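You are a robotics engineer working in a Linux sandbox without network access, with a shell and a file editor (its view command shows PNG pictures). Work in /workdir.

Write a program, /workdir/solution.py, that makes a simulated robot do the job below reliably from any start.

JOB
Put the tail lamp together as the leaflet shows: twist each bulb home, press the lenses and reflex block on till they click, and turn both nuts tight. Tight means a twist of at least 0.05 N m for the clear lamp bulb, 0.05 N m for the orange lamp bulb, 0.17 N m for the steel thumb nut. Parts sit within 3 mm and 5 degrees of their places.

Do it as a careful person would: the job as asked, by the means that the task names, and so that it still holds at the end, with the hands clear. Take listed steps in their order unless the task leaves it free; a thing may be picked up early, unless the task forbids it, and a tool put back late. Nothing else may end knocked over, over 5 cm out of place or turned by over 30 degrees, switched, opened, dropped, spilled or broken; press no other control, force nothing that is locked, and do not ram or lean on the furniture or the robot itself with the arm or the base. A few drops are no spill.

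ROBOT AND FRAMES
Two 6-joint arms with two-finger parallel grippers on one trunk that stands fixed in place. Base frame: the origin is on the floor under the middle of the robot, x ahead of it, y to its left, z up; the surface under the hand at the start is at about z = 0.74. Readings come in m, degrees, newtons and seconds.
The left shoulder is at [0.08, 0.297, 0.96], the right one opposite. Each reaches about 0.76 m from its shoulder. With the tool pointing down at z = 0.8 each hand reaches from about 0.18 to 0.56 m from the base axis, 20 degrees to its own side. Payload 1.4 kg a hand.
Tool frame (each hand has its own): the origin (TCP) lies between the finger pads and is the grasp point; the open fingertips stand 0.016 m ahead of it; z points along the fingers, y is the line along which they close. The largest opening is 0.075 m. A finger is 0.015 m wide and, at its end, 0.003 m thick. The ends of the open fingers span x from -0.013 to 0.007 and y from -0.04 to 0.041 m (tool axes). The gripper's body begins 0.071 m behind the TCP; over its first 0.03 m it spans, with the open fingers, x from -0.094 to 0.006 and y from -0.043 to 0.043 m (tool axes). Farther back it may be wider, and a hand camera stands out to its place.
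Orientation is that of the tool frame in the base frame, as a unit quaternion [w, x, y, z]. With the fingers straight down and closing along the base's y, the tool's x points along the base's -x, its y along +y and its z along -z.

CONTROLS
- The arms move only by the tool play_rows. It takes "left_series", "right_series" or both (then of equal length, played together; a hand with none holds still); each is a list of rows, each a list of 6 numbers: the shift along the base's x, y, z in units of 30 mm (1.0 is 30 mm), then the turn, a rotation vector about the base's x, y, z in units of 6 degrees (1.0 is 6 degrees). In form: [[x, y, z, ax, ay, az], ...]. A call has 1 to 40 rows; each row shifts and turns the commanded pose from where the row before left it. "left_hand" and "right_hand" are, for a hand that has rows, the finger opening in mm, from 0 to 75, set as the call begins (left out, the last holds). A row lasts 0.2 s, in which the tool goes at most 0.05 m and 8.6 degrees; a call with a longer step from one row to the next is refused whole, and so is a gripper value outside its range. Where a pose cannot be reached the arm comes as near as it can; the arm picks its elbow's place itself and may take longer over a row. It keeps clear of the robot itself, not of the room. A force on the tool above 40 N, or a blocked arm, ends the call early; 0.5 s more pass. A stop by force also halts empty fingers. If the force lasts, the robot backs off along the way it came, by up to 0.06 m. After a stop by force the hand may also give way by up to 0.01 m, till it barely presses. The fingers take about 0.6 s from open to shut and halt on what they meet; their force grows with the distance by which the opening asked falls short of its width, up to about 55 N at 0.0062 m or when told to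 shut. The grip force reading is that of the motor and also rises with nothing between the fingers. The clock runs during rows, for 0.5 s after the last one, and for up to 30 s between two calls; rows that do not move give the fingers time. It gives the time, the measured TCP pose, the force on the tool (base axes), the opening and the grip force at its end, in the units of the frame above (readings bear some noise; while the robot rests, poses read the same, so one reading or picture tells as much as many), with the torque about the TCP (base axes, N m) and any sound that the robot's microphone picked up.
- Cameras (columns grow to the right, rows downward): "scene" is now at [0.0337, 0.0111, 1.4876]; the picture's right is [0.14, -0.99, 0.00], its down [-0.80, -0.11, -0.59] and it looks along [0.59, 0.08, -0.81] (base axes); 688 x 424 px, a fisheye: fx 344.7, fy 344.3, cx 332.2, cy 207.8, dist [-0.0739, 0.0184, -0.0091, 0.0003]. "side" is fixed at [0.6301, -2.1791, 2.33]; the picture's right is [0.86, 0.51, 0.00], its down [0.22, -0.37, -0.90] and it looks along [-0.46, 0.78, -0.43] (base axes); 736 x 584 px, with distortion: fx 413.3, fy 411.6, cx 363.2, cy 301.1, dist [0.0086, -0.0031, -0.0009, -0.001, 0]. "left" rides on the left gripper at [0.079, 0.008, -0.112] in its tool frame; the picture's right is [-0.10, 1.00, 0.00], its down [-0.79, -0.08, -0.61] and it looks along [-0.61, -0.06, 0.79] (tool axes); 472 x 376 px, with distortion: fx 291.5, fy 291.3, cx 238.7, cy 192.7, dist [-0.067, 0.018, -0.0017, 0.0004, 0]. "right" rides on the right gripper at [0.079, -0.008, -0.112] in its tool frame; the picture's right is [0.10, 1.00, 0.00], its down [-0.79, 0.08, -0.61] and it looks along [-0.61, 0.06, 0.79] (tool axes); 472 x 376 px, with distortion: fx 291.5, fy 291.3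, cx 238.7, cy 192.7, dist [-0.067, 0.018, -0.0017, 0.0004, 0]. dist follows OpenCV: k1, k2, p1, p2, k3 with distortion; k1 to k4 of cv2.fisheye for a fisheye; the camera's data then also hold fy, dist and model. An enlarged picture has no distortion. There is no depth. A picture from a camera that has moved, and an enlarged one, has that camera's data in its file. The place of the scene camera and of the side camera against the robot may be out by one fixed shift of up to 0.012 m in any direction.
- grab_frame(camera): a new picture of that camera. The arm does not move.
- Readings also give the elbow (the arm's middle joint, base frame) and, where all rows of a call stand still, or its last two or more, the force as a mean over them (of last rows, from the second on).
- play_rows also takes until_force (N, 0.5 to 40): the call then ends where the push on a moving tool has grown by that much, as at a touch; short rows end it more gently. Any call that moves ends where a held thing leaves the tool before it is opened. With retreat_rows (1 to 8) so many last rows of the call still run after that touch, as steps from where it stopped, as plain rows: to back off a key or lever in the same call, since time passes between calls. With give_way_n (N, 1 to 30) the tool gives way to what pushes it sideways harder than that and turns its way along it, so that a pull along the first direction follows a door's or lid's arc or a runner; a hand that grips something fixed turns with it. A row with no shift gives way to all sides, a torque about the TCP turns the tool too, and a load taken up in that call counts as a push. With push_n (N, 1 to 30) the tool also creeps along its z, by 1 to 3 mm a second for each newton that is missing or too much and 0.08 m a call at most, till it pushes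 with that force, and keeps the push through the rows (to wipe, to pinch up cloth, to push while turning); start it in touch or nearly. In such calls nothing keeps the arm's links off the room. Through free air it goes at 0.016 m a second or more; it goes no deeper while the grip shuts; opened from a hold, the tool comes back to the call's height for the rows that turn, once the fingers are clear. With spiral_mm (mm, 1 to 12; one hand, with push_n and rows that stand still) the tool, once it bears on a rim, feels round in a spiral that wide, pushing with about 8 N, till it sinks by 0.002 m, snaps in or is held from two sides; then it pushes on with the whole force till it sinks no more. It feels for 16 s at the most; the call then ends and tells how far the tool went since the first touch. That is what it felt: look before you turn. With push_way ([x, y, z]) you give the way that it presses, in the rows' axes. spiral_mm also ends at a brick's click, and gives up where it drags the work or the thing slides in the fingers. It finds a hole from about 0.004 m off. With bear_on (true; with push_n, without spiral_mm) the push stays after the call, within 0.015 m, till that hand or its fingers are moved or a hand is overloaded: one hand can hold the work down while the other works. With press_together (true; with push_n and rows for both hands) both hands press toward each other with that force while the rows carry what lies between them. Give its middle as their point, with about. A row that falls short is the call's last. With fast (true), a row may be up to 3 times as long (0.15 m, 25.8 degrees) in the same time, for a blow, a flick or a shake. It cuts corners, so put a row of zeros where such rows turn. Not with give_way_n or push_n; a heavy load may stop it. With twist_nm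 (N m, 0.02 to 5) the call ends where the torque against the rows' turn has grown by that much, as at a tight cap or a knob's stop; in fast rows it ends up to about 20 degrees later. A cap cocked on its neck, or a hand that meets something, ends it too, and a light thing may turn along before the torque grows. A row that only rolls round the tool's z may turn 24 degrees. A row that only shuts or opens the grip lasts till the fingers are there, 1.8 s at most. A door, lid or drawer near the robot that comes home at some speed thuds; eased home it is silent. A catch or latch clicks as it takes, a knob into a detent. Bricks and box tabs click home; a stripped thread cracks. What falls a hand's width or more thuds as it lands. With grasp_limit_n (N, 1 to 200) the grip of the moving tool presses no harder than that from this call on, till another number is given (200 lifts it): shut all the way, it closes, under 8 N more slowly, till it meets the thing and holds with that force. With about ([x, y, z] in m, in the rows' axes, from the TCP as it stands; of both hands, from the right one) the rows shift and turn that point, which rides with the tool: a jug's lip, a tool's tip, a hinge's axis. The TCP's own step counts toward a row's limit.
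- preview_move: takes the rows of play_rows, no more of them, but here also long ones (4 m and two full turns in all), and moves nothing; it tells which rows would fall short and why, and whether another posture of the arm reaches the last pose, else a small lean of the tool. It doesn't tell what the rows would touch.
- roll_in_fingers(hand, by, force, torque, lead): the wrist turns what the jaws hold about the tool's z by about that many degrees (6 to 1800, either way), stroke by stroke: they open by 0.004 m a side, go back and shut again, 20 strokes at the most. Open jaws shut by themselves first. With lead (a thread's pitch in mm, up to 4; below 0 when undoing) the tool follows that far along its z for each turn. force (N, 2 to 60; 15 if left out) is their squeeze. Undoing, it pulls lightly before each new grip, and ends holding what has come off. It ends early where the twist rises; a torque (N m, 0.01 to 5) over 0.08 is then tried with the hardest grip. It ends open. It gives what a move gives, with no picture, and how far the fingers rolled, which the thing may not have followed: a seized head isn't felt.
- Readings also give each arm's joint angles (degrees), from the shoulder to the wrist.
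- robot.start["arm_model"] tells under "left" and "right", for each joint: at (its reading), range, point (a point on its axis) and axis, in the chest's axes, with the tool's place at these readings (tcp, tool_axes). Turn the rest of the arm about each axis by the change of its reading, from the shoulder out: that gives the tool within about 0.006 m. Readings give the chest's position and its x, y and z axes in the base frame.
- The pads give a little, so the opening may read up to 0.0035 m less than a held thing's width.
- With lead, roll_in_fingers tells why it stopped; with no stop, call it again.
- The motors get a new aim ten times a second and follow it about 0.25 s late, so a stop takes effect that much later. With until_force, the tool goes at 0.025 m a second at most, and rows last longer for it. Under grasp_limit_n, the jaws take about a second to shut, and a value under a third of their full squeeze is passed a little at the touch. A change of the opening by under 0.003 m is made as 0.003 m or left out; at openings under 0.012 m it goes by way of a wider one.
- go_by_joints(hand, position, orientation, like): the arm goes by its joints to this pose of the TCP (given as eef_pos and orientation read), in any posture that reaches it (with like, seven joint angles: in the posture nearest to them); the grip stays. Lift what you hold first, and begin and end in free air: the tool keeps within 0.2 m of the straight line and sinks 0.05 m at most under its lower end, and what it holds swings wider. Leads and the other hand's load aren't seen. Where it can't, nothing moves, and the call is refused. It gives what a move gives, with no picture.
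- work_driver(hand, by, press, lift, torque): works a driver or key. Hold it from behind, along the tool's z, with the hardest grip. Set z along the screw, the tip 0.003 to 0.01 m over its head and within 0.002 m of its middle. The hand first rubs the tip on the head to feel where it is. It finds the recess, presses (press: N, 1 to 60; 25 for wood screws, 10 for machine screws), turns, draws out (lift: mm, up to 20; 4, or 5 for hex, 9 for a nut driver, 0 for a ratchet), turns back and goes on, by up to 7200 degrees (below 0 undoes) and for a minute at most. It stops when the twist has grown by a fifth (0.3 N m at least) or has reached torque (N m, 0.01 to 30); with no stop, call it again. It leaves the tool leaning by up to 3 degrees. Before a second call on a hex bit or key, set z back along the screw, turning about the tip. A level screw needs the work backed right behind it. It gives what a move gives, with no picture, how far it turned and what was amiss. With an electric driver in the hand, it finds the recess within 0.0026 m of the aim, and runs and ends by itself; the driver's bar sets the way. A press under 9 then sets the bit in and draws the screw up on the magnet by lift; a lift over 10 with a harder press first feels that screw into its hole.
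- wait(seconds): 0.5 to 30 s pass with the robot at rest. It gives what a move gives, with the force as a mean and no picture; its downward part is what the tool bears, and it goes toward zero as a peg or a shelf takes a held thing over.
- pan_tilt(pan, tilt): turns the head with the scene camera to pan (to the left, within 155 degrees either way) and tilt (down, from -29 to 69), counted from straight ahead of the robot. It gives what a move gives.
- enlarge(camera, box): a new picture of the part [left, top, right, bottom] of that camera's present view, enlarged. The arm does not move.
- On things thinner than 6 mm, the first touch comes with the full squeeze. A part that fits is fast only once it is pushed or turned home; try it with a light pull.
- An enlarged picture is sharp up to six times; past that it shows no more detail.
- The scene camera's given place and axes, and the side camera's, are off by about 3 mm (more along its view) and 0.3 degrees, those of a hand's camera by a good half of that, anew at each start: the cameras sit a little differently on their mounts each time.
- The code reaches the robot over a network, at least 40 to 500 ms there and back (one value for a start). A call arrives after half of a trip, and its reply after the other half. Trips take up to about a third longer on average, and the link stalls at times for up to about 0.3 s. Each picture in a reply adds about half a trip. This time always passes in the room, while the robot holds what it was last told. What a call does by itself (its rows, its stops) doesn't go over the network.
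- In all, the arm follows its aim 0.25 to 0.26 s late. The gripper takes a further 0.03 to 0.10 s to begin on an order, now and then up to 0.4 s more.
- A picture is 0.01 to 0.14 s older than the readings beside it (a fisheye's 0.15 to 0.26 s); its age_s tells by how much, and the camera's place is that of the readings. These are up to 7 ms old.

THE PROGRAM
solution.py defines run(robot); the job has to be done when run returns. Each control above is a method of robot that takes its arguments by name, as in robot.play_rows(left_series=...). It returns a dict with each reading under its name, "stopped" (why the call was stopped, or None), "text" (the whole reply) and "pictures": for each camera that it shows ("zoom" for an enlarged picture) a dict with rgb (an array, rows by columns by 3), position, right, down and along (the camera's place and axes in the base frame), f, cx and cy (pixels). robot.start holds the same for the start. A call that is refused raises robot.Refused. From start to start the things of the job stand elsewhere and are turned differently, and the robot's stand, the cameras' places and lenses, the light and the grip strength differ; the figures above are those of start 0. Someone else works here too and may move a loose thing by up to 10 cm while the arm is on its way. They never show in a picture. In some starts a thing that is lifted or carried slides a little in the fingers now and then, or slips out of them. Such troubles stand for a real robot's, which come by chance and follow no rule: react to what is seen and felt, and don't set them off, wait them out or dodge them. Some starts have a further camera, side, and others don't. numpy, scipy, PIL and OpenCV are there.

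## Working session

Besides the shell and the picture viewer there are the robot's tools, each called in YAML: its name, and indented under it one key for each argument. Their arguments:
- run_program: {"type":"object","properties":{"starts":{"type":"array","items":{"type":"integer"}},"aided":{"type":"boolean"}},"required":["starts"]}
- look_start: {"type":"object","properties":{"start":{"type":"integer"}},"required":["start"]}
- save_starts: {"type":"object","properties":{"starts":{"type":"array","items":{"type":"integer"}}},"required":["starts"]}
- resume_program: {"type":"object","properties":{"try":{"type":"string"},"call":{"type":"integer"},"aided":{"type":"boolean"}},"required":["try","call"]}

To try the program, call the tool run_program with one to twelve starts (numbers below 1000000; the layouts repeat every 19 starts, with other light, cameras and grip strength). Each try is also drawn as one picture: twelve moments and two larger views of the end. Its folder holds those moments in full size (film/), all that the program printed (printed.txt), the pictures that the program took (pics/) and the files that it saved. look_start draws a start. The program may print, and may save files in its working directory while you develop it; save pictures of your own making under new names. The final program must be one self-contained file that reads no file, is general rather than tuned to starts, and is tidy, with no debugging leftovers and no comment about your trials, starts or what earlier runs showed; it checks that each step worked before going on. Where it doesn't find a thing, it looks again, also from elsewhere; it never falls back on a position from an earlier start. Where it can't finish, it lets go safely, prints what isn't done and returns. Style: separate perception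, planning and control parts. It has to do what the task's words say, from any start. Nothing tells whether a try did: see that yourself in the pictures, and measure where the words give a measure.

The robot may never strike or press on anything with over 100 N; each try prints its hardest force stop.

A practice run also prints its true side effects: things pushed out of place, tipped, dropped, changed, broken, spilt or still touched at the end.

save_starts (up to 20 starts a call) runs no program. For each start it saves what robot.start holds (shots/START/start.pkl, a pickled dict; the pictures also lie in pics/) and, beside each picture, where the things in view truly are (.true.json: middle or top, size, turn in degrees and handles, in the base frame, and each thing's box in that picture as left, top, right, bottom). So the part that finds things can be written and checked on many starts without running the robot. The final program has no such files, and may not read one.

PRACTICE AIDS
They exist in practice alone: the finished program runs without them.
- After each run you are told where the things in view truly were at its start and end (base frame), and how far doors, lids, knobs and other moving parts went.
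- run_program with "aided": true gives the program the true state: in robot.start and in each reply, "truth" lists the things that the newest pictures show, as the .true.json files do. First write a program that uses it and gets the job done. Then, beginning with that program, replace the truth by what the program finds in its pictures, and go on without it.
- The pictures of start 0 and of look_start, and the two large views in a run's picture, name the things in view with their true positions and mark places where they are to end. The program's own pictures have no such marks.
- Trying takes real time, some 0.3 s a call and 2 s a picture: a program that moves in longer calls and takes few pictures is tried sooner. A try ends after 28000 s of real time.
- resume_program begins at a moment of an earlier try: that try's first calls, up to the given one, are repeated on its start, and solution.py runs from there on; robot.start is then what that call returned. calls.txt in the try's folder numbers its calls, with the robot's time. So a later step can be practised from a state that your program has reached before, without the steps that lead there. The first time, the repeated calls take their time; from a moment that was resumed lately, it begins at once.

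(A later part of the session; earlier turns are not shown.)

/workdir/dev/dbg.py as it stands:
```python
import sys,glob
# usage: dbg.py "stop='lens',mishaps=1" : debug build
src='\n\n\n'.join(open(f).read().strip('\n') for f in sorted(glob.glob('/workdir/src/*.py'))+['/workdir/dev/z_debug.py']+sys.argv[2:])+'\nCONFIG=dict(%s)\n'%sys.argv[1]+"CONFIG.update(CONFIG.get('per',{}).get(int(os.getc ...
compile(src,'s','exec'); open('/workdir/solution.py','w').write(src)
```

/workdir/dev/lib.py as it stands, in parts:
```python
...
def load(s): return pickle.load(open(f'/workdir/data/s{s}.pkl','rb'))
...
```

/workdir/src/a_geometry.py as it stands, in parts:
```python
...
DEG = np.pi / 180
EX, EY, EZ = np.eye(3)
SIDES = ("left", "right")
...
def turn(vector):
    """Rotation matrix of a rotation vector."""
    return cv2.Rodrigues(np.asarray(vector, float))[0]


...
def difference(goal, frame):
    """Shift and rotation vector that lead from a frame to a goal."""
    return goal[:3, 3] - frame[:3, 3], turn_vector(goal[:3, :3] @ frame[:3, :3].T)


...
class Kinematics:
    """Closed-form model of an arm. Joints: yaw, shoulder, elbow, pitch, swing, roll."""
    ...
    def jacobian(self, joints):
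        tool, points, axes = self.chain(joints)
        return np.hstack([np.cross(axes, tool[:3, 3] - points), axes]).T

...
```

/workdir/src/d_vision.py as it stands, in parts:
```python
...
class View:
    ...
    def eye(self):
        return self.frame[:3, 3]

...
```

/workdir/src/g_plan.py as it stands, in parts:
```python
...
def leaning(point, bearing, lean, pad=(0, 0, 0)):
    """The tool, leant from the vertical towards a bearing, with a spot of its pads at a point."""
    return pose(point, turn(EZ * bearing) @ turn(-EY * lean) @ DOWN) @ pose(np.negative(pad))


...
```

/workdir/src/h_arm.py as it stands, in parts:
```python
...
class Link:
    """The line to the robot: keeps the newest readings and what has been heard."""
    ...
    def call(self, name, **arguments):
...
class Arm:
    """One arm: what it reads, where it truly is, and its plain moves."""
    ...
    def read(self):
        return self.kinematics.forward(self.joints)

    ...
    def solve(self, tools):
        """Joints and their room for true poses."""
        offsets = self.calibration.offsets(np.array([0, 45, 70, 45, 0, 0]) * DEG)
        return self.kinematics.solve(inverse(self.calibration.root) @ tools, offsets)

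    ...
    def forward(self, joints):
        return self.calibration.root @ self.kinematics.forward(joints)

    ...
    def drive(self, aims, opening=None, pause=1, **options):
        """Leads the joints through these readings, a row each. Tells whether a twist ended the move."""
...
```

View /workdir/view/a.png

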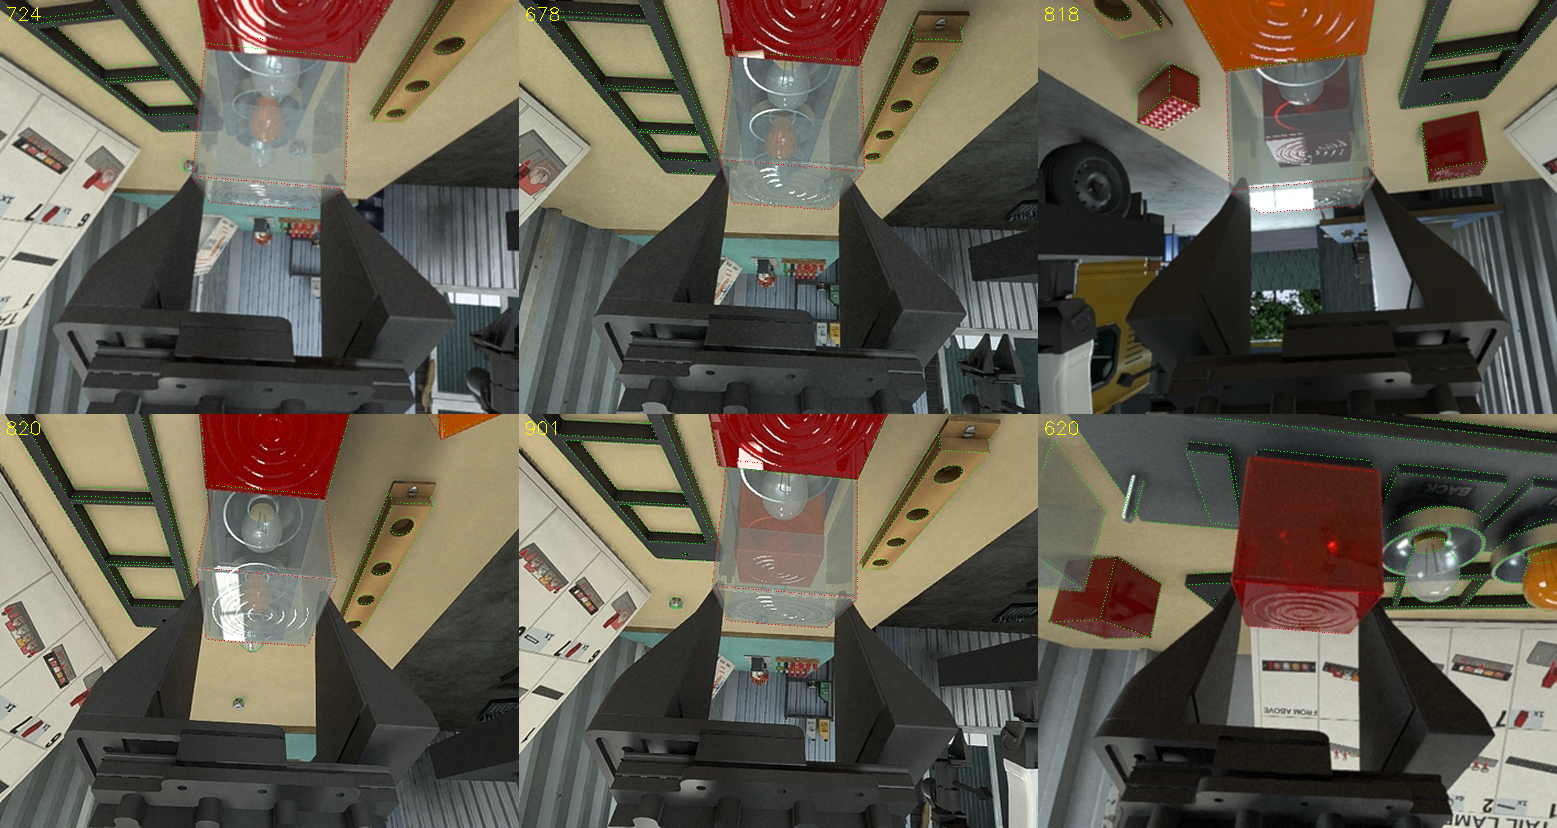

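```bash
cd /workdir && cat > exp/f2.py <<'E'
def run(robot):
    G.robot=robot; link=Link(robot); rng=np.random.default_rng(1); out=[]
    for side in SIDES:
        arm=Arm(link,side); K=arm.kinematics; arm.SLACK=np.zeros(6)
        T=leaning([.55,.15*arm.mirror,.90],-20*DEG*arm.mirror,25*DEG); q0=K.solve(T)[0]
        if side=='left':
            o=Arm(link,'right'); o.drive(np.linspace(o.aim,o.kinematics.solve(leaning([.2,-.5,.98],-1,0))[0],15))
        arm.drive(np.linspace(arm.aim,q0,15))
        def rec(tag): out.append((side,tag,link.readings['clock'],arm.aim.copy(),K.solve(arm.measured)[0]))
        for i in range(50):
            q=q0+rng.normal(size=6)*np.array([.6,.6,.8,1,1,1])*DEG
            arm.drive([q]); rec('step')
            if i%2: link.call('wait',seconds=1.0); rec('wait')
        for i in range(16):
            q=q0+rng.normal(size=6)*np.array([.6,.6,.8,1,1,1])*DEG
            A=np.array([.5,.8,.6,.7,.7,.8])*DEG
            arm.drive([q+A*k for k in (1,1,-.8,-.8,.62,.62,-.46,-.46,.3,.3,-.15,0)]); rec('deg')
        arm.drive(np.linspace(arm.aim,K.solve(leaning([.2,.5*arm.mirror,.98],arm.mirror,0))[0],15))
    pickle.dump(out,open('steps.pkl','wb'))
E
python dev/dbg.py "" exp/f2.py
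```

```text
(no output)
```

run_program:
  starts: [19,20,21]
  aided: true

```text
start 19: the program ran to its end; ended at 329 s after 187 calls; force stops 0; side effects: none; picture: runs/027_start19/film.png
truly, at the start (base frame, m): lamp back plate middle [0.54, 0.065, 0.758], turned -90.0 degrees; lamp reflector middle [0.374, 0.387, 0.751], turned -94.0 degrees; lamp reflector middle [0.382, 0.281, 0.751], turned 2.0 degrees; lamp reflector middle [0.58, 0.351, 0.751], turned 130.0 degrees; lamp reflector middle [0.343, 0.119, 0.751], turned -39.0 degrees; lamp rim middle [0.659, 0.056, 0.746], turned -82.0 degrees; clear lamp bulb middle [0.438, -0.174, 0.751], turned -147.0 degrees; orange lamp bulb middle [0.38, 0.033, 0.751], turned -90.0 degrees; clear lamp bulb middle [0.69, 0.289, 0.751], turned 56.0 degrees; clear lamp bulb middle [0.452, 0.425, 0.751], turned 146.0 degrees; red lens middle [0.418, -0.258, 0.769], turned 64.0 degrees; orange lens middle [0.538, -0.288, 0.769], turned 67.0 degrees; clear lens middle [0.522, -0.169, 0.769], turned 79.0 degrees; red lens middle [0.648, -0.198, 0.769], turned -168.0 degrees; red reflex block middle [0.389, -0.07, 0.753], turned -144.0 degrees; steel thumb nut middle [0.512, 0.292, 0.748], turned -28.0 degrees
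truly, at the end (base frame, m): lamp back plate middle [0.54, 0.065, 0.758], turned -90.0 degrees; lamp reflector middle [0.374, 0.387, 0.751], turned -94.0 degrees; lamp reflector middle [0.382, 0.281, 0.751], turned 2.0 degrees; lamp reflector middle [0.58, 0.351, 0.751], turned 130.0 degrees; lamp reflector middle [0.343, 0.119, 0.751], turned -39.0 degrees; lamp rim middle [0.659, 0.056, 0.746], turned -82.0 degrees; clear lamp bulb middle [0.438, -0.174, 0.751], turned -147.0 degrees; orange lamp bulb middle [0.38, 0.033, 0.751], turned -90.0 degrees; clear lamp bulb middle [0.69, 0.289, 0.751], turned 56.0 degrees; clear lamp bulb middle [0.452, 0.425, 0.751], turned 146.0 degrees; red lens middle [0.418, -0.258, 0.769], turned 64.0 degrees; orange lens middle [0.538, -0.288, 0.769], turned 67.0 degrees; clear lens middle [0.522, -0.169, 0.769], turned 79.0 degrees; red lens middle [0.648, -0.198, 0.769], turned -168.0 degrees; red reflex block middle [0.389, -0.07, 0.753], turned -144.0 degrees; steel thumb nut middle [0.512, 0.292, 0.748], turned -28.0 degrees

start 20: the program ran to its end; ended at 315 s after 187 calls; force stops 0; side effects: none; picture: runs/027_start20/film.png
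truly, at the start (base frame, m): lamp back plate middle [0.532, -0.021, 0.758], turned -90.0 degrees; lamp reflector middle [0.373, 0.093, 0.751], turned -57.0 degrees; lamp reflector middle [0.419, 0.292, 0.751], turned 114.0 degrees; lamp reflector middle [0.672, 0.253, 0.751], turned 114.0 degrees; lamp rim middle [0.638, 0.011, 0.746], turned -93.0 degrees; clear lamp bulb middle [0.451, -0.212, 0.751], turned 155.0 degrees; orange lamp bulb middle [0.371, -0.205, 0.751], turned -162.0 degrees; clear lamp bulb middle [0.376, 0.198, 0.751], turned -174.0 degrees; clear lamp bulb middle [0.503, 0.285, 0.751], turned -98.0 degrees; red lens middle [0.604, -0.344, 0.769], turned -19.0 degrees; orange lens middle [0.456, -0.29, 0.769], turned -86.0 degrees; clear lens middle [0.446, -0.416, 0.769], turned 56.0 degrees; red lens middle [0.659, -0.254, 0.769], turned 102.0 degrees; red reflex block middle [0.402, -0.092, 0.753], turned 118.0 degrees; steel thumb nut middle [0.538, 0.224, 0.748], turned -67.0 degrees; steel thumb nut middle [0.464, 0.231, 0.748], turned -175.0 degrees
truly, at the end (base frame, m): lamp back plate middle [0.532, -0.021, 0.758], turned -90.0 degrees; lamp reflector middle [0.373, 0.093, 0.751], turned -57.0 degrees; lamp reflector middle [0.419, 0.292, 0.751], turned 114.0 degrees; lamp reflector middle [0.672, 0.253, 0.751], turned 114.0 degrees; lamp reflector middle [0.687, 0.399, 0.751], turned 96.0 degrees; lamp rim middle [0.638, 0.011, 0.746], turned -93.0 degrees; clear lamp bulb middle [0.451, -0.212, 0.751], turned 155.0 degrees; orange lamp bulb middle [0.371, -0.205, 0.751], turned -162.0 degrees; clear lamp bulb middle [0.376, 0.198, 0.751], turned -174.0 degrees; clear lamp bulb middle [0.503, 0.285, 0.751], turned -98.0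 degrees; red lens middle [0.604, -0.344, 0.769], turned -19.0 degrees; orange lens middle [0.456, -0.29, 0.769], turned -86.0 degrees; clear lens middle [0.446, -0.416, 0.769], turned 56.0 degrees; red lens middle [0.659, -0.254, 0.769], turned 102.0 degrees; red reflex block middle [0.402, -0.092, 0.753], turned 118.0 degrees; steel thumb nut middle [0.538, 0.224, 0.748], turned -67.0 degrees

start 21: the program ran to its end; ended at 346 s after 187 calls; force stops 0; side effects: none; picture: runs/027_start21/film.png
truly, at the start (base frame, m): lamp back plate middle [0.545, -0.119, 0.758], turned -89.0 degrees; lamp reflector middle [0.657, 0.176, 0.751], turned 0.0 degrees; lamp reflector middle [0.389, 0.147, 0.751], turned 49.0 degrees; lamp reflector middle [0.58, 0.21, 0.751], turned 64.0 degrees; lamp reflector middle [0.44, 0.242, 0.751], turned 97.0 degrees; lamp rim middle [0.643, -0.134, 0.746], turned -90.0 degrees; clear lamp bulb middle [0.358, -0.284, 0.751], turned -131.0 degrees; orange lamp bulb middle [0.469, -0.085, 0.751], turned 128.0 degrees; clear lamp bulb middle [0.353, -0.066, 0.751], turned -142.0 degrees; clear lamp bulb middle [0.371, -0.15, 0.751], turned -65.0 degrees; red lens middle [0.504, -0.399, 0.769], turned -27.0 degrees; orange lens middle [0.445, -0.227, 0.769], turned -151.0 degrees; clear lens middle [0.41, -0.424, 0.769], turned 116.0 degrees; red lens middle [0.602, -0.416, 0.769], turned -174.0 degrees; red reflex block middle [0.438, -0.319, 0.753], turned 60.0 degrees; steel thumb nut middle [0.572, 0.322, 0.748], turned -30.0 degrees
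truly, at the end (base frame, m): lamp back plate middle [0.545, -0.119, 0.758], turned -89.0 degrees; lamp reflector middle [0.657, 0.176, 0.751], turned 0.0 degrees; lamp reflector middle [0.389, 0.147, 0.751], turned 49.0 degrees; lamp reflector middle [0.58, 0.21, 0.751], turned 64.0 degrees; lamp reflector middle [0.44, 0.242, 0.751], turned 97.0 degrees; lamp rim middle [0.643, -0.134, 0.746], turned -90.0 degrees; clear lamp bulb middle [0.358, -0.284, 0.751], turned -131.0 degrees; orange lamp bulb middle [0.469, -0.085, 0.751], turned 128.0 degrees; clear lamp bulb middle [0.353, -0.066, 0.751], turned -142.0 degrees; clear lamp bulb middle [0.371, -0.15, 0.751], turned -65.0 degrees; red lens middle [0.504, -0.399, 0.769], turned -27.0 degrees; orange lens middle [0.445, -0.227, 0.769], turned -151.0 degrees; clear lens middle [0.41, -0.424, 0.769], turned 116.0 degrees; red lens middle [0.602, -0.416, 0.769], turned -174.0 degrees; red reflex block middle [0.438, -0.319, 0.753], turned 60.0 degrees; steel thumb nut middle [0.572, 0.322, 0.748], turned -30.0 degrees
```

```bash
cd /workdir && cat > dev/t.py <<'E'
import pickle,glob,numpy as np
np.set_printoptions(precision=2,suppress=True,linewidth=200)
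for f in sorted(glob.glob('runs/027*/steps.pkl')):
  D=pickle.load(open(f,'rb'))
  for side in('left','right'):
    d=[x for x in D if x[0]==side]; tag=np.array([x[1] for x in d]); c=np.degrees([x[3] for x in d]); q=np.degrees([x[4] for x in d])
    i=np.flatnonzero(tag=='step')[1:]; S=[];Gs=[];E=[]
    for j in range(6):
        best=min((np.std(np.clip(q[i-1,j],c[i,j]-g-s,c[i,j]-g+s)-q[i,j])+abs(np.mean(np.clip(q[i-1,j],c[i,j]-g-s,c[i,j]-g+s)-q[i,j])),s,g) for s in np.arange(0,1.2,.02) for g in np.arange(-1,1,.02))
        E.append(best[0]);S.append(best[1]);Gs.append(best[2])
    w=np.flatnonzero(tag=='wait'); k=tag=='deg'
    print(f[9:16],side[0],'s',np.array(S),'g',np.array(Gs),'rms',np.array(E)); print('          creep',np.abs(q[w]-q[w-1]).mean(0),'degauss mean',(c-q)[k].mean(0),'sd',(c-q)[k].std(0))
E
python dev/t.py
```

```text
start19 l s [0.16 0.38 0.14 0.2  0.28 0.18] g [ 0.02 -0.02 -0.12  0.06 -0.08  0.04] rms [0.1  0.18 0.4  0.29 0.14 0.12]
          creep [0.02 0.03 0.07 0.05 0.03 0.02] degauss mean [-0.02  0.11 -0.3   0.19  0.   -0.04] sd [0.07 0.16 0.3  0.25 0.12 0.11]
start19 r s [0.16 0.46 0.18 0.26 0.16 0.22] g [ 0.22  0.52 -1.    0.78 -0.16 -0.2 ] rms [0.09 0.15 0.33 0.27 0.16 0.15]
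          creep [0.02 0.03 0.05 0.05 0.03 0.03] degauss mean [ 0.13  0.55 -0.96  0.7  -0.08 -0.24] sd [0.06 0.13 0.31 0.24 0.12 0.09]
start20 l s [0.16 0.48 0.18 0.18 0.24 0.2 ] g [-0.04 -0.22  0.06 -0.06 -0.02 -0.02] rms [0.11 0.15 0.38 0.29 0.13 0.12]
          creep [0.02 0.02 0.04 0.04 0.02 0.03] degauss mean [-0.02 -0.04 -0.23  0.08 -0.   -0.06] sd [0.11 0.16 0.37 0.23 0.1  0.16]
start20 r s [0.16 0.46 0.28 0.34 0.2  0.24] g [ 0.02 -0.64  0.98 -1.   -0.14 -0.16] rms [0.11 0.24 0.94 0.41 0.13 0.15]
          creep [0.01 0.04 0.08 0.06 0.04 0.01] degauss mean [-0.02 -0.57  1.46 -1.19 -0.08 -0.21] sd [0.1  0.24 0.41 0.32 0.11 0.13]
start21 l s [0.12 0.52 0.48 0.3  0.3  0.16] g [ 0.08 -0.18 -0.04 -0.12 -0.06  0.04] rms [0.12 0.17 0.53 0.36 0.15 0.17]
          creep [0.03 0.04 0.07 0.05 0.04 0.04] degauss mean [ 0.03  0.01 -0.29  0.08 -0.01 -0.05] sd [0.09 0.24 0.45 0.34 0.11 0.13]
start21 r s [0.14 0.44 0.34 0.16 0.26 0.2 ] g [-0.1   0.48 -0.94  0.04  0.    0.1 ] rms [0.11 0.2  0.48 0.35 0.15 0.16]
          creep [0.02 0.04 0.08 0.07 0.04 0.01] degauss mean [-0.07  0.5  -1.    0.11  0.02  0.1 ] sd [0.09 0.23 0.29 0.21 0.11 0.1 ]
```

```bash
cd /workdir && cat > dev/t.py <<'E'
exec(open('/workdir/dev/lib.py').read())
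np.set_printoptions(precision=2,suppress=True,linewidth=200)
D=pickle.load(open('runs/027_start19/steps.pkl','rb')); d=[x for x in D if x[0]=='left' and x[1]!='wait']; K=Kinematics('left')
for a,b in list(zip(d,d[1:]))[0:22]+list(zip(d,d[1:]))[52:62]:
    B=turn(-EZ*b[3][0]); e,w=difference(K.forward(b[3]),K.forward(b[4])); s,u=difference(K.forward(b[3]),K.forward(a[3]))
    print(b[1][0],'dc',(b[3]-a[3])[1:4]/DEG,'dq',(b[4]-a[4])[1:4]/DEG,'res',(b[3]-b[4])[1:4]/DEG,'step',(B@s*1e3)[[0,2]],'cart',(B@e*1e3)[[0,2]],(B@w/DEG)[1].round(2))
E
python dev/t.py
```

```text
s dc [-0.14  0.03  1.6 ] dq [-0.02 -0.01  1.18] res [ 0.12 -0.03  0.49] step [-6.52 -0.6 ] cart [-2.   -1.38] 0.57
s dc [-0.45 -0.68  0.3 ] dq [-0.14 -0.41  0.7 ] res [-0.19 -0.29  0.09] step [2.19 7.18] cart [1.09 3.1 ] -0.38
s dc [-0.06  0.39 -0.87] dq [ 0.1   0.05 -0.39] res [-0.34  0.04 -0.39] step [ 1.99 -0.69] cart [1.79 3.12] -0.69
s dc [-0.98 -0.15 -0.15] dq [-0.95  0.15 -0.48] res [-0.36 -0.25 -0.06] step [2.29 9.41] cart [1.66 4.62] -0.68
s dc [ 0.47 -0.16  2.46] dq [ 0.1  -0.14  2.04] res [ 0.   -0.28  0.36] step [-9.15 -5.81] cart [-0.28  1.12] 0.08
s dc [-0.32  0.44 -1.93] dq [-0.36  0.67 -1.54] res [ 0.04 -0.51 -0.03] step [6.5 2.5] cart [2.25 2.52] -0.49
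s dc [ 0.42 -0.21 -0.01] dq [ 0.01  0.07 -0.12] res [ 0.45 -0.79  0.08] step [ 0.66 -2.52] cart [2.73 0.4 ] -0.26
s dc [ 1.1   0.34 -0.91] dq [ 0.9   0.05 -0.93] res [ 0.65 -0.5   0.1 ] step [  1.16 -10.34] cart [ 1.13 -2.94] 0.24
s dc [-1.18  0.47  0.8 ] dq [-0.13  0.05  0.64] res [-0.4  -0.07  0.26] step [-4.17  6.75] cart [-0.32  3.61] -0.22
s dc [ 0.81 -1.52 -1.09] dq [ 0.02 -1.02 -0.68] res [ 0.39 -0.57 -0.15] step [10.33  2.57] cart [ 2.72 -0.02] -0.33
s dc [ 0.29 -0.53  1.36] dq [ 0.32 -0.79  1.06] res [ 0.36 -0.32  0.15] step [-3.55 -1.15] cart [ 0.39 -1.57] 0.2
s dc [-0.    1.52  0.64] dq [0.22 0.89 0.71] res [0.14 0.31 0.08] step [-9.39 -8.87] cart [-1.92 -2.94] 0.54
s dc [-0.72  0.42 -0.7 ] dq [-0.15  0.84 -0.75] res [-0.43 -0.11  0.13] step [1.83 4.68] cart [0.42 4.14] -0.41
s dc [ 0.68 -1.13 -0.19] dq [ 0.06 -1.04 -0.14] res [ 0.19 -0.2   0.07] step [5.35 0.45] cart [ 0.4  -0.61] 0.05
s dc [-0.25  0.44 -0.26] dq [-0.02 -0.    0.04] res [-0.05  0.24 -0.22] step [-0.67  0.07] cart [-0.1  -0.65] -0.03
s dc [-0.13 -1.06  0.59] dq [ 0.01 -1.04  0.51] res [-0.2   0.22 -0.14] step [2.47 6.4 ] cart [-0.19  0.65] -0.12
s dc [0.38 2.12 0.05] dq [-0.04  2.99 -0.49] res [ 0.23 -0.65  0.4 ] step [-10.14 -14.77] cart [1.04 1.19] -0.02
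s dc [-0.47 -1.53 -0.24] dq [-0.01 -1.79  0.06] res [-0.23 -0.39  0.1 ] step [ 8.64 12.46] cart [1.56 4.05] -0.53
s dc [ 0.08 -0.02  0.33] dq [-0.07  0.    0.13] res [-0.08 -0.42  0.3 ] step [-1.3  -0.85] cart [0.66 2.7 ] -0.2
s dc [-0.92 -1.4   0.15] dq [-0.63 -1.29  0.19] res [-0.37 -0.53  0.26] step [ 6.24 15.62] cart [1.41 5.91] -0.64
s dc [ 1.27  1.3  -1.12] dq [ 0.43  0.32 -0.28] res [ 0.46  0.46 -0.58] step [ -1.63 -17.  ] cart [-0.06 -5.88] 0.34
s dc [-0.19  0.53 -0.34] dq [-0.12  0.92 -0.61] res [ 0.4   0.06 -0.3 ] step [-0.78 -0.93] cart [ 0.56 -3.41] 0.16
d dc [ 1.32  0.23 -0.53] dq [ 1.07  0.87 -1.06] res [ 0.26 -0.67  0.45] step [ -0.25 -12.1 ] cart [0.83 0.89] 0.05
d dc [-1.46 -0.67  0.45] dq [-1.24 -1.57  1.06] res [ 0.04  0.23 -0.15] step [ 2.77 15.81] cart [-0.39 -1.49] 0.12
d dc [ 0.64  1.11 -1.15] dq [ 0.57  1.53 -1.27] res [ 0.11 -0.19 -0.03] step [ -0.73 -10.4 ] cart [0.83 0.11] -0.1
d dc [ 0.95 -2.2   1.6 ] dq [ 1.08 -2.05  1.26] res [-0.02 -0.34  0.31] step [2.15 2.17] cart [0.21 1.68] -0.04
d dc [-1.26  1.99  0.35] dq [-1.63  1.86  0.63] res [ 0.35 -0.21  0.03] step [-8.91 -0.47] cart [ 0.46 -1.89] 0.17
d dc [ 0.83 -0.17 -2.3 ] dq [ 1.14  0.04 -2.52] res [ 0.04 -0.42  0.26] step [ 9.4 -3.7] cart [0.79 1.71] -0.13
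d dc [-0.73  0.67  0.62] dq [-0.83  0.68  0.7 ] res [ 0.13 -0.44  0.18] step [-4.73  1.94] cart [1.05 1.06] -0.12
d dc [ 0.81 -1.25  1.01] dq [ 0.96 -1.36  1.22] res [-0.02 -0.32 -0.03] step [ 0.61 -1.18] cart [1.58 1.98] -0.37
d dc [-1.33  0.95  0.8 ] dq [-1.57  1.25  0.22] res [ 0.21 -0.62  0.54] step [-6.24  5.41] cart [0.28 0.99] 0.14
d dc [ 1.53 -1.45 -1.94] dq [ 1.4  -1.53 -1.79] res [ 0.35 -0.54  0.39] step [13.01 -3.08] cart [ 0.4 -0.5] 0.2
```

```bash
cd /workdir && cat > dev/t.py <<'E'
exec(open('/workdir/dev/lib.py').read())
from scipy.optimize import least_squares
np.set_printoptions(precision=2,suppress=True,linewidth=200)
for f in sorted(glob.glob('runs/027*/steps.pkl')):
  D=pickle.load(open(f,'rb'))
  for side in SIDES:
    d=[x for x in D if x[0]==side and x[1]=='step']; K=Kinematics(side); c=np.array([x[3] for x in d]); q=np.array([x[4] for x in d])
    B=np.kron(np.eye(2),turn(-EZ*c[0,0])); J=B@K.jacobian(c.mean(0)); W=np.r_[[1e3]*3,[2/DEG]*3]
    def sim(p):
        s,g,a=p[:6]*DEG,p[6:12]*DEG,p[12:]; x=q[0]; o=[]
        for i in range(1,len(c)):
            y=np.clip(x,c[i]-g-s,c[i]-g+s); x=x+(y-x)*(1+a); o.append(J@(x-q[i])*W)
        return np.array(o)
    r=least_squares(lambda p:np.r_[sim(p).ravel(),p[12:]],np.r_[[.25]*6,(c-q).mean(0)/DEG,[0]*6],loss='soft_l1')
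    print(f[9:16],side[0],'s',r.x[:6],'over',r.x[12:],'rms',sim(r.x).std(0)[:3])
E
python dev/t.py
```

```text
start19 l s [ 0.11  0.47 -0.83  0.08  0.14  0.13] over [-0.06  0.12 -0.11 -0.05 -0.11 -0.05] rms [0.91 0.87 1.38]
start19 r s [0.14 0.31 0.24 0.02 0.15 0.14] over [-0.07 -0.22  0.08 -0.03 -0.05 -0.07] rms [0.81 0.66 1.27]
start20 l s [0.12 0.42 0.12 0.15 0.18 0.14] over [-0.05 -0.13  0.   -0.02 -0.03 -0.06] rms [0.82 0.9  1.53]
start20 r s [ 0.13  0.36 -0.26  0.03  0.21  0.21] over [-0.1  -0.06 -0.08 -0.08 -0.03  0.01] rms [1.18 0.87 1.51]
start21 l s [ 0.14 -0.25  0.05  0.02  0.03  0.13] over [-0.01 -0.36 -0.11 -0.14 -0.2  -0.04] rms [1.27 1.07 1.72]
start21 r s [ 0.06 -0.09  0.08 -0.01  0.12  0.14] over [-0.11 -0.44 -0.08 -0.04 -0.06 -0.04] rms [1.15 0.92 1.59]
```

```bash
cd /workdir && for s in 24 21 20; do echo == $s; grep -E "PICK" runs/026_start$s/log.txt | cut -c1-120 | head -2; dev/lg 026:$s 0 9999 TRIAL | head -12; done
```

```text
== 24
  31    70   PICK left grey nut [508.6 384.7 747.8] lean 15 > 15 left nut cost 3.4 q [10.8 48.6 86.6 29.8 -0.2  0.7]
 138   188   PICK left grey nut [609.4 301.5 747.8] lean 30 > 30 left nut cost 4.0 q [  2.5  61.3  66.6  27.  -15.1  28.
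59 TRIAL 1.5 0 0 [-1.2 1.1 0.2] [-1.2 -0.3 -5.9] slip 2.4
75 TRIAL 1.5 1.2 0 [1.9 0. 2.9] [3. -0. 1.4] [4.8 0.5 1.3] slip 0.4
89 TRIAL 1.5 1.2 1 [-0.1 0.9 2.7] [1. 0.9 1.6] [4.6 7. -2.] slip 0.0
103 TRIAL 1.5 1.2 2 [-1.1 -1. 1.9] [-2.6 -0.1 -5.1] slip 1.7
117 TRIAL 1.5 1.2 3 [-1.4 -0.3 -5.3] [-1.2 -0.4 -5.3] slip 1.5
== 21
  31    73   PICK right orange bulb [479.  -94.7 751.4] lean 10 > 10 [ 411.8 -519.6] cost 8.2 q [26.1 55.9 72.3 42.9 -4.
  51   115   PICK right orange bulb [ 402.1 -534.6  751.4] lean -35 > 45 TURN bulb cost 4.8 q [-53.9  61.7  77.   57.5  
85 TRIAL 1.5 0 0 [0.6 0.9 1.3] [0.2 -0.2 -1.5] [0.3 0. -5.] slip 1.3
99 TRIAL 1.5 1.2 0 [-0.2 0. -0.4] [0.6 0. -4.1] slip 1.3
115 TRIAL 1.5 1.2 1 [-0.1 1.4 0.6] [0.5 1.2 -0.5] [0.7 -0.5 -1.] slip 1.1
131 TRIAL 1.5 1.2 2 [-2.4 -0.9 1.2] [-0.3 -0.6 -0.3] [0.3 0.2 -1.1] slip 0.4
141 TRIAL 1.5 1.2 3 [-0.1 -1. 5.7] [1. -1. -0.6] [0.7 0. -3.1] slip 0.9
153 TRIAL 1.5 2.4 0 [2.2 -0.3 3.7] [2.7 1. 0.3] [0.6 0.2 -5.5] slip 0.3
165 TRIAL 1.5 2.4 1 [-0.3 2.8 1.9] [0. 1.3 -0.2] [0.2 0.3 -0.7] slip 0.7
181 TRIAL 1.5 2.4 2 [-2.8 -0.1 2.1] [-1.9 -0.1 0.5] [-1.6 1.1 0.4] slip 0.4
197 TRIAL 1.5 2.4 3 [-0.4 -1.8 0.4] [0.1 -1.8 0.3] [0.3 -0.4 -0.4] slip 6.6
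211 TRIAL 3.0 0 0 [-0.1 0. 2.2] [-0.2 0. -0.7] [-3.1 -0.6 -6.2] slip 6.5
225 TRIAL 3.0 1.2 0 [0.9 0.1 3.] [0.2 -0.2 -3.1] slip 0.8
237 TRIAL 3.0 1.2 1 [-0.2 1.1 4.3] [-1. 0.4 0.2] [0.9 0.3 -1.5] slip 0.2
== 20
  31    70   PICK right red lens [ 617.5 -339.   768.9] lean 30 > 30 TAIL lens cost 4.0 q [-2.8 53.3 70.8 27.2 -8.4 15. 
61 TRIAL 1.5 0 0 [1.6 0.5 3.9] [0.5 -0.3 -2.9] slip 0.1
75 TRIAL 1.5 1.2 0 [3. 0.5 5.5] [0.7 -0.3 -3.4] slip 0.1
89 TRIAL 1.5 1.2 1 [-0.5 0.8 0.3] [0.3 0.7 -0.6] [0.5 -0.3 -2.7] slip 0.1
97 TRIAL 1.5 1.2 2 [-1.1 0.2 4.] [-0.5 0.3 0.1] [0.2 -0.2 -1.] slip 0.1
109 TRIAL 1.5 1.2 3 [-0.1 -1. 2.7] [0.3 -0.3 -1.4] [0.4 -0.3 -3.3] slip 1.2
123 TRIAL 1.5 2.4 0 [2.8 -0.4 1.] [1.9 -0.6 -1.] [0.8 -0.3 -3.2] slip 0.2
135 TRIAL 1.5 2.4 1 [-0.5 2.3 3.3] [-0. 1.9 0.6] [0.4 0.5 -0.8] slip 0.6
151 TRIAL 1.5 2.4 2 [-1.2 -0.5 1.7] [-2.5 -0.5 1.5] [0.1 -0.4 -0.3] slip 0.1
167 TRIAL 1.5 2.4 3 [0.5 -1.8 2.3] [1.1 -0.7 -1.8] [1.2 -0.8 -1.7] slip 0.5
177 TRIAL 3.0 0 0 [0.5 -0.1 4.9] [1.5 -0.7 -0.3] [1.7 -0.7 -2.9] slip 0.9
187 TRIAL 3.0 1.2 0 [1.3 -0. 5.] [1.3 0.8 1.8] [1.9 -1. -1.9] slip 0.1
197 TRIAL 3.0 1.2 1 [-0.4 1.6 4.8] [1.7 0.4 1.2] [1.9 -0.9 -2.1] slip 1.4
```

```bash
cd /workdir && dev/lg 025:19 484 490; dev/lg 025:21 430 437; python dev/replay.py 025:19 489 025:21 436
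```

```text
484 inspect bulb x1 sup 0.87 [-0. -0. -0.] [0.1 0. 0.] op 23.4 T[16. -0.4 50.] tilt 1 est[16.2 0.2 49.3] 
486 locate l plate x1 sup 0.85/0.87 n472 [0.2 -0.2 -0.1] [0.1 -0.1 -0.1] slide [-0.1 0. 0. -0.] 
488 CHECK_SEATED left BACK bulb
489 locate l bulb x1 sup 0.89/0.95 n64 [0.1 0. -0.2] [-0.1 0. -0.1] slide [0. 0.3 -2.8 0.] T[16. -0.4 44.] tilt 0 est[15.5 -0. 41.1] 
489 MISHAP the BACK bulb does not sit as it should
490 TWIST left BACK bulb lean 35 24..-80
430 locate r plate x1 sup 0.95/0.97 n302 [-0.1 0.1 0.2] [0.1 -0.1 0.] slide [0.1 -0. 0. -0.] 
431 inspect bulb x1 sup 0.92 [-0. -0. 0.] [-0. -0.1 -0.] op 23.5 T[80. -0.4 48.] tilt 1 est[79.9 -0.3 47.1] 
433 locate r plate x1 sup 0.93/0.96 n298 [0. -0.3 -0.] [-0.1 0.1 0.1] slide [-0.1 -0. 0. -0.1] 
435 CHECK_SEATED right TAIL bulb
436 locate r bulb x1 sup 0.96/0.85 n46 [-0.1 -0.3 -1.3] [0.1 -0. -0.1] slide [-0.1 0.1 -2.5 0.] T[80. -0.4 44.] tilt 0 est[79.8 -0.3 41.4] 
436 MISHAP the TAIL bulb does not sit as it should
437 TWIST right TAIL bulb lean 15 64..-44
```

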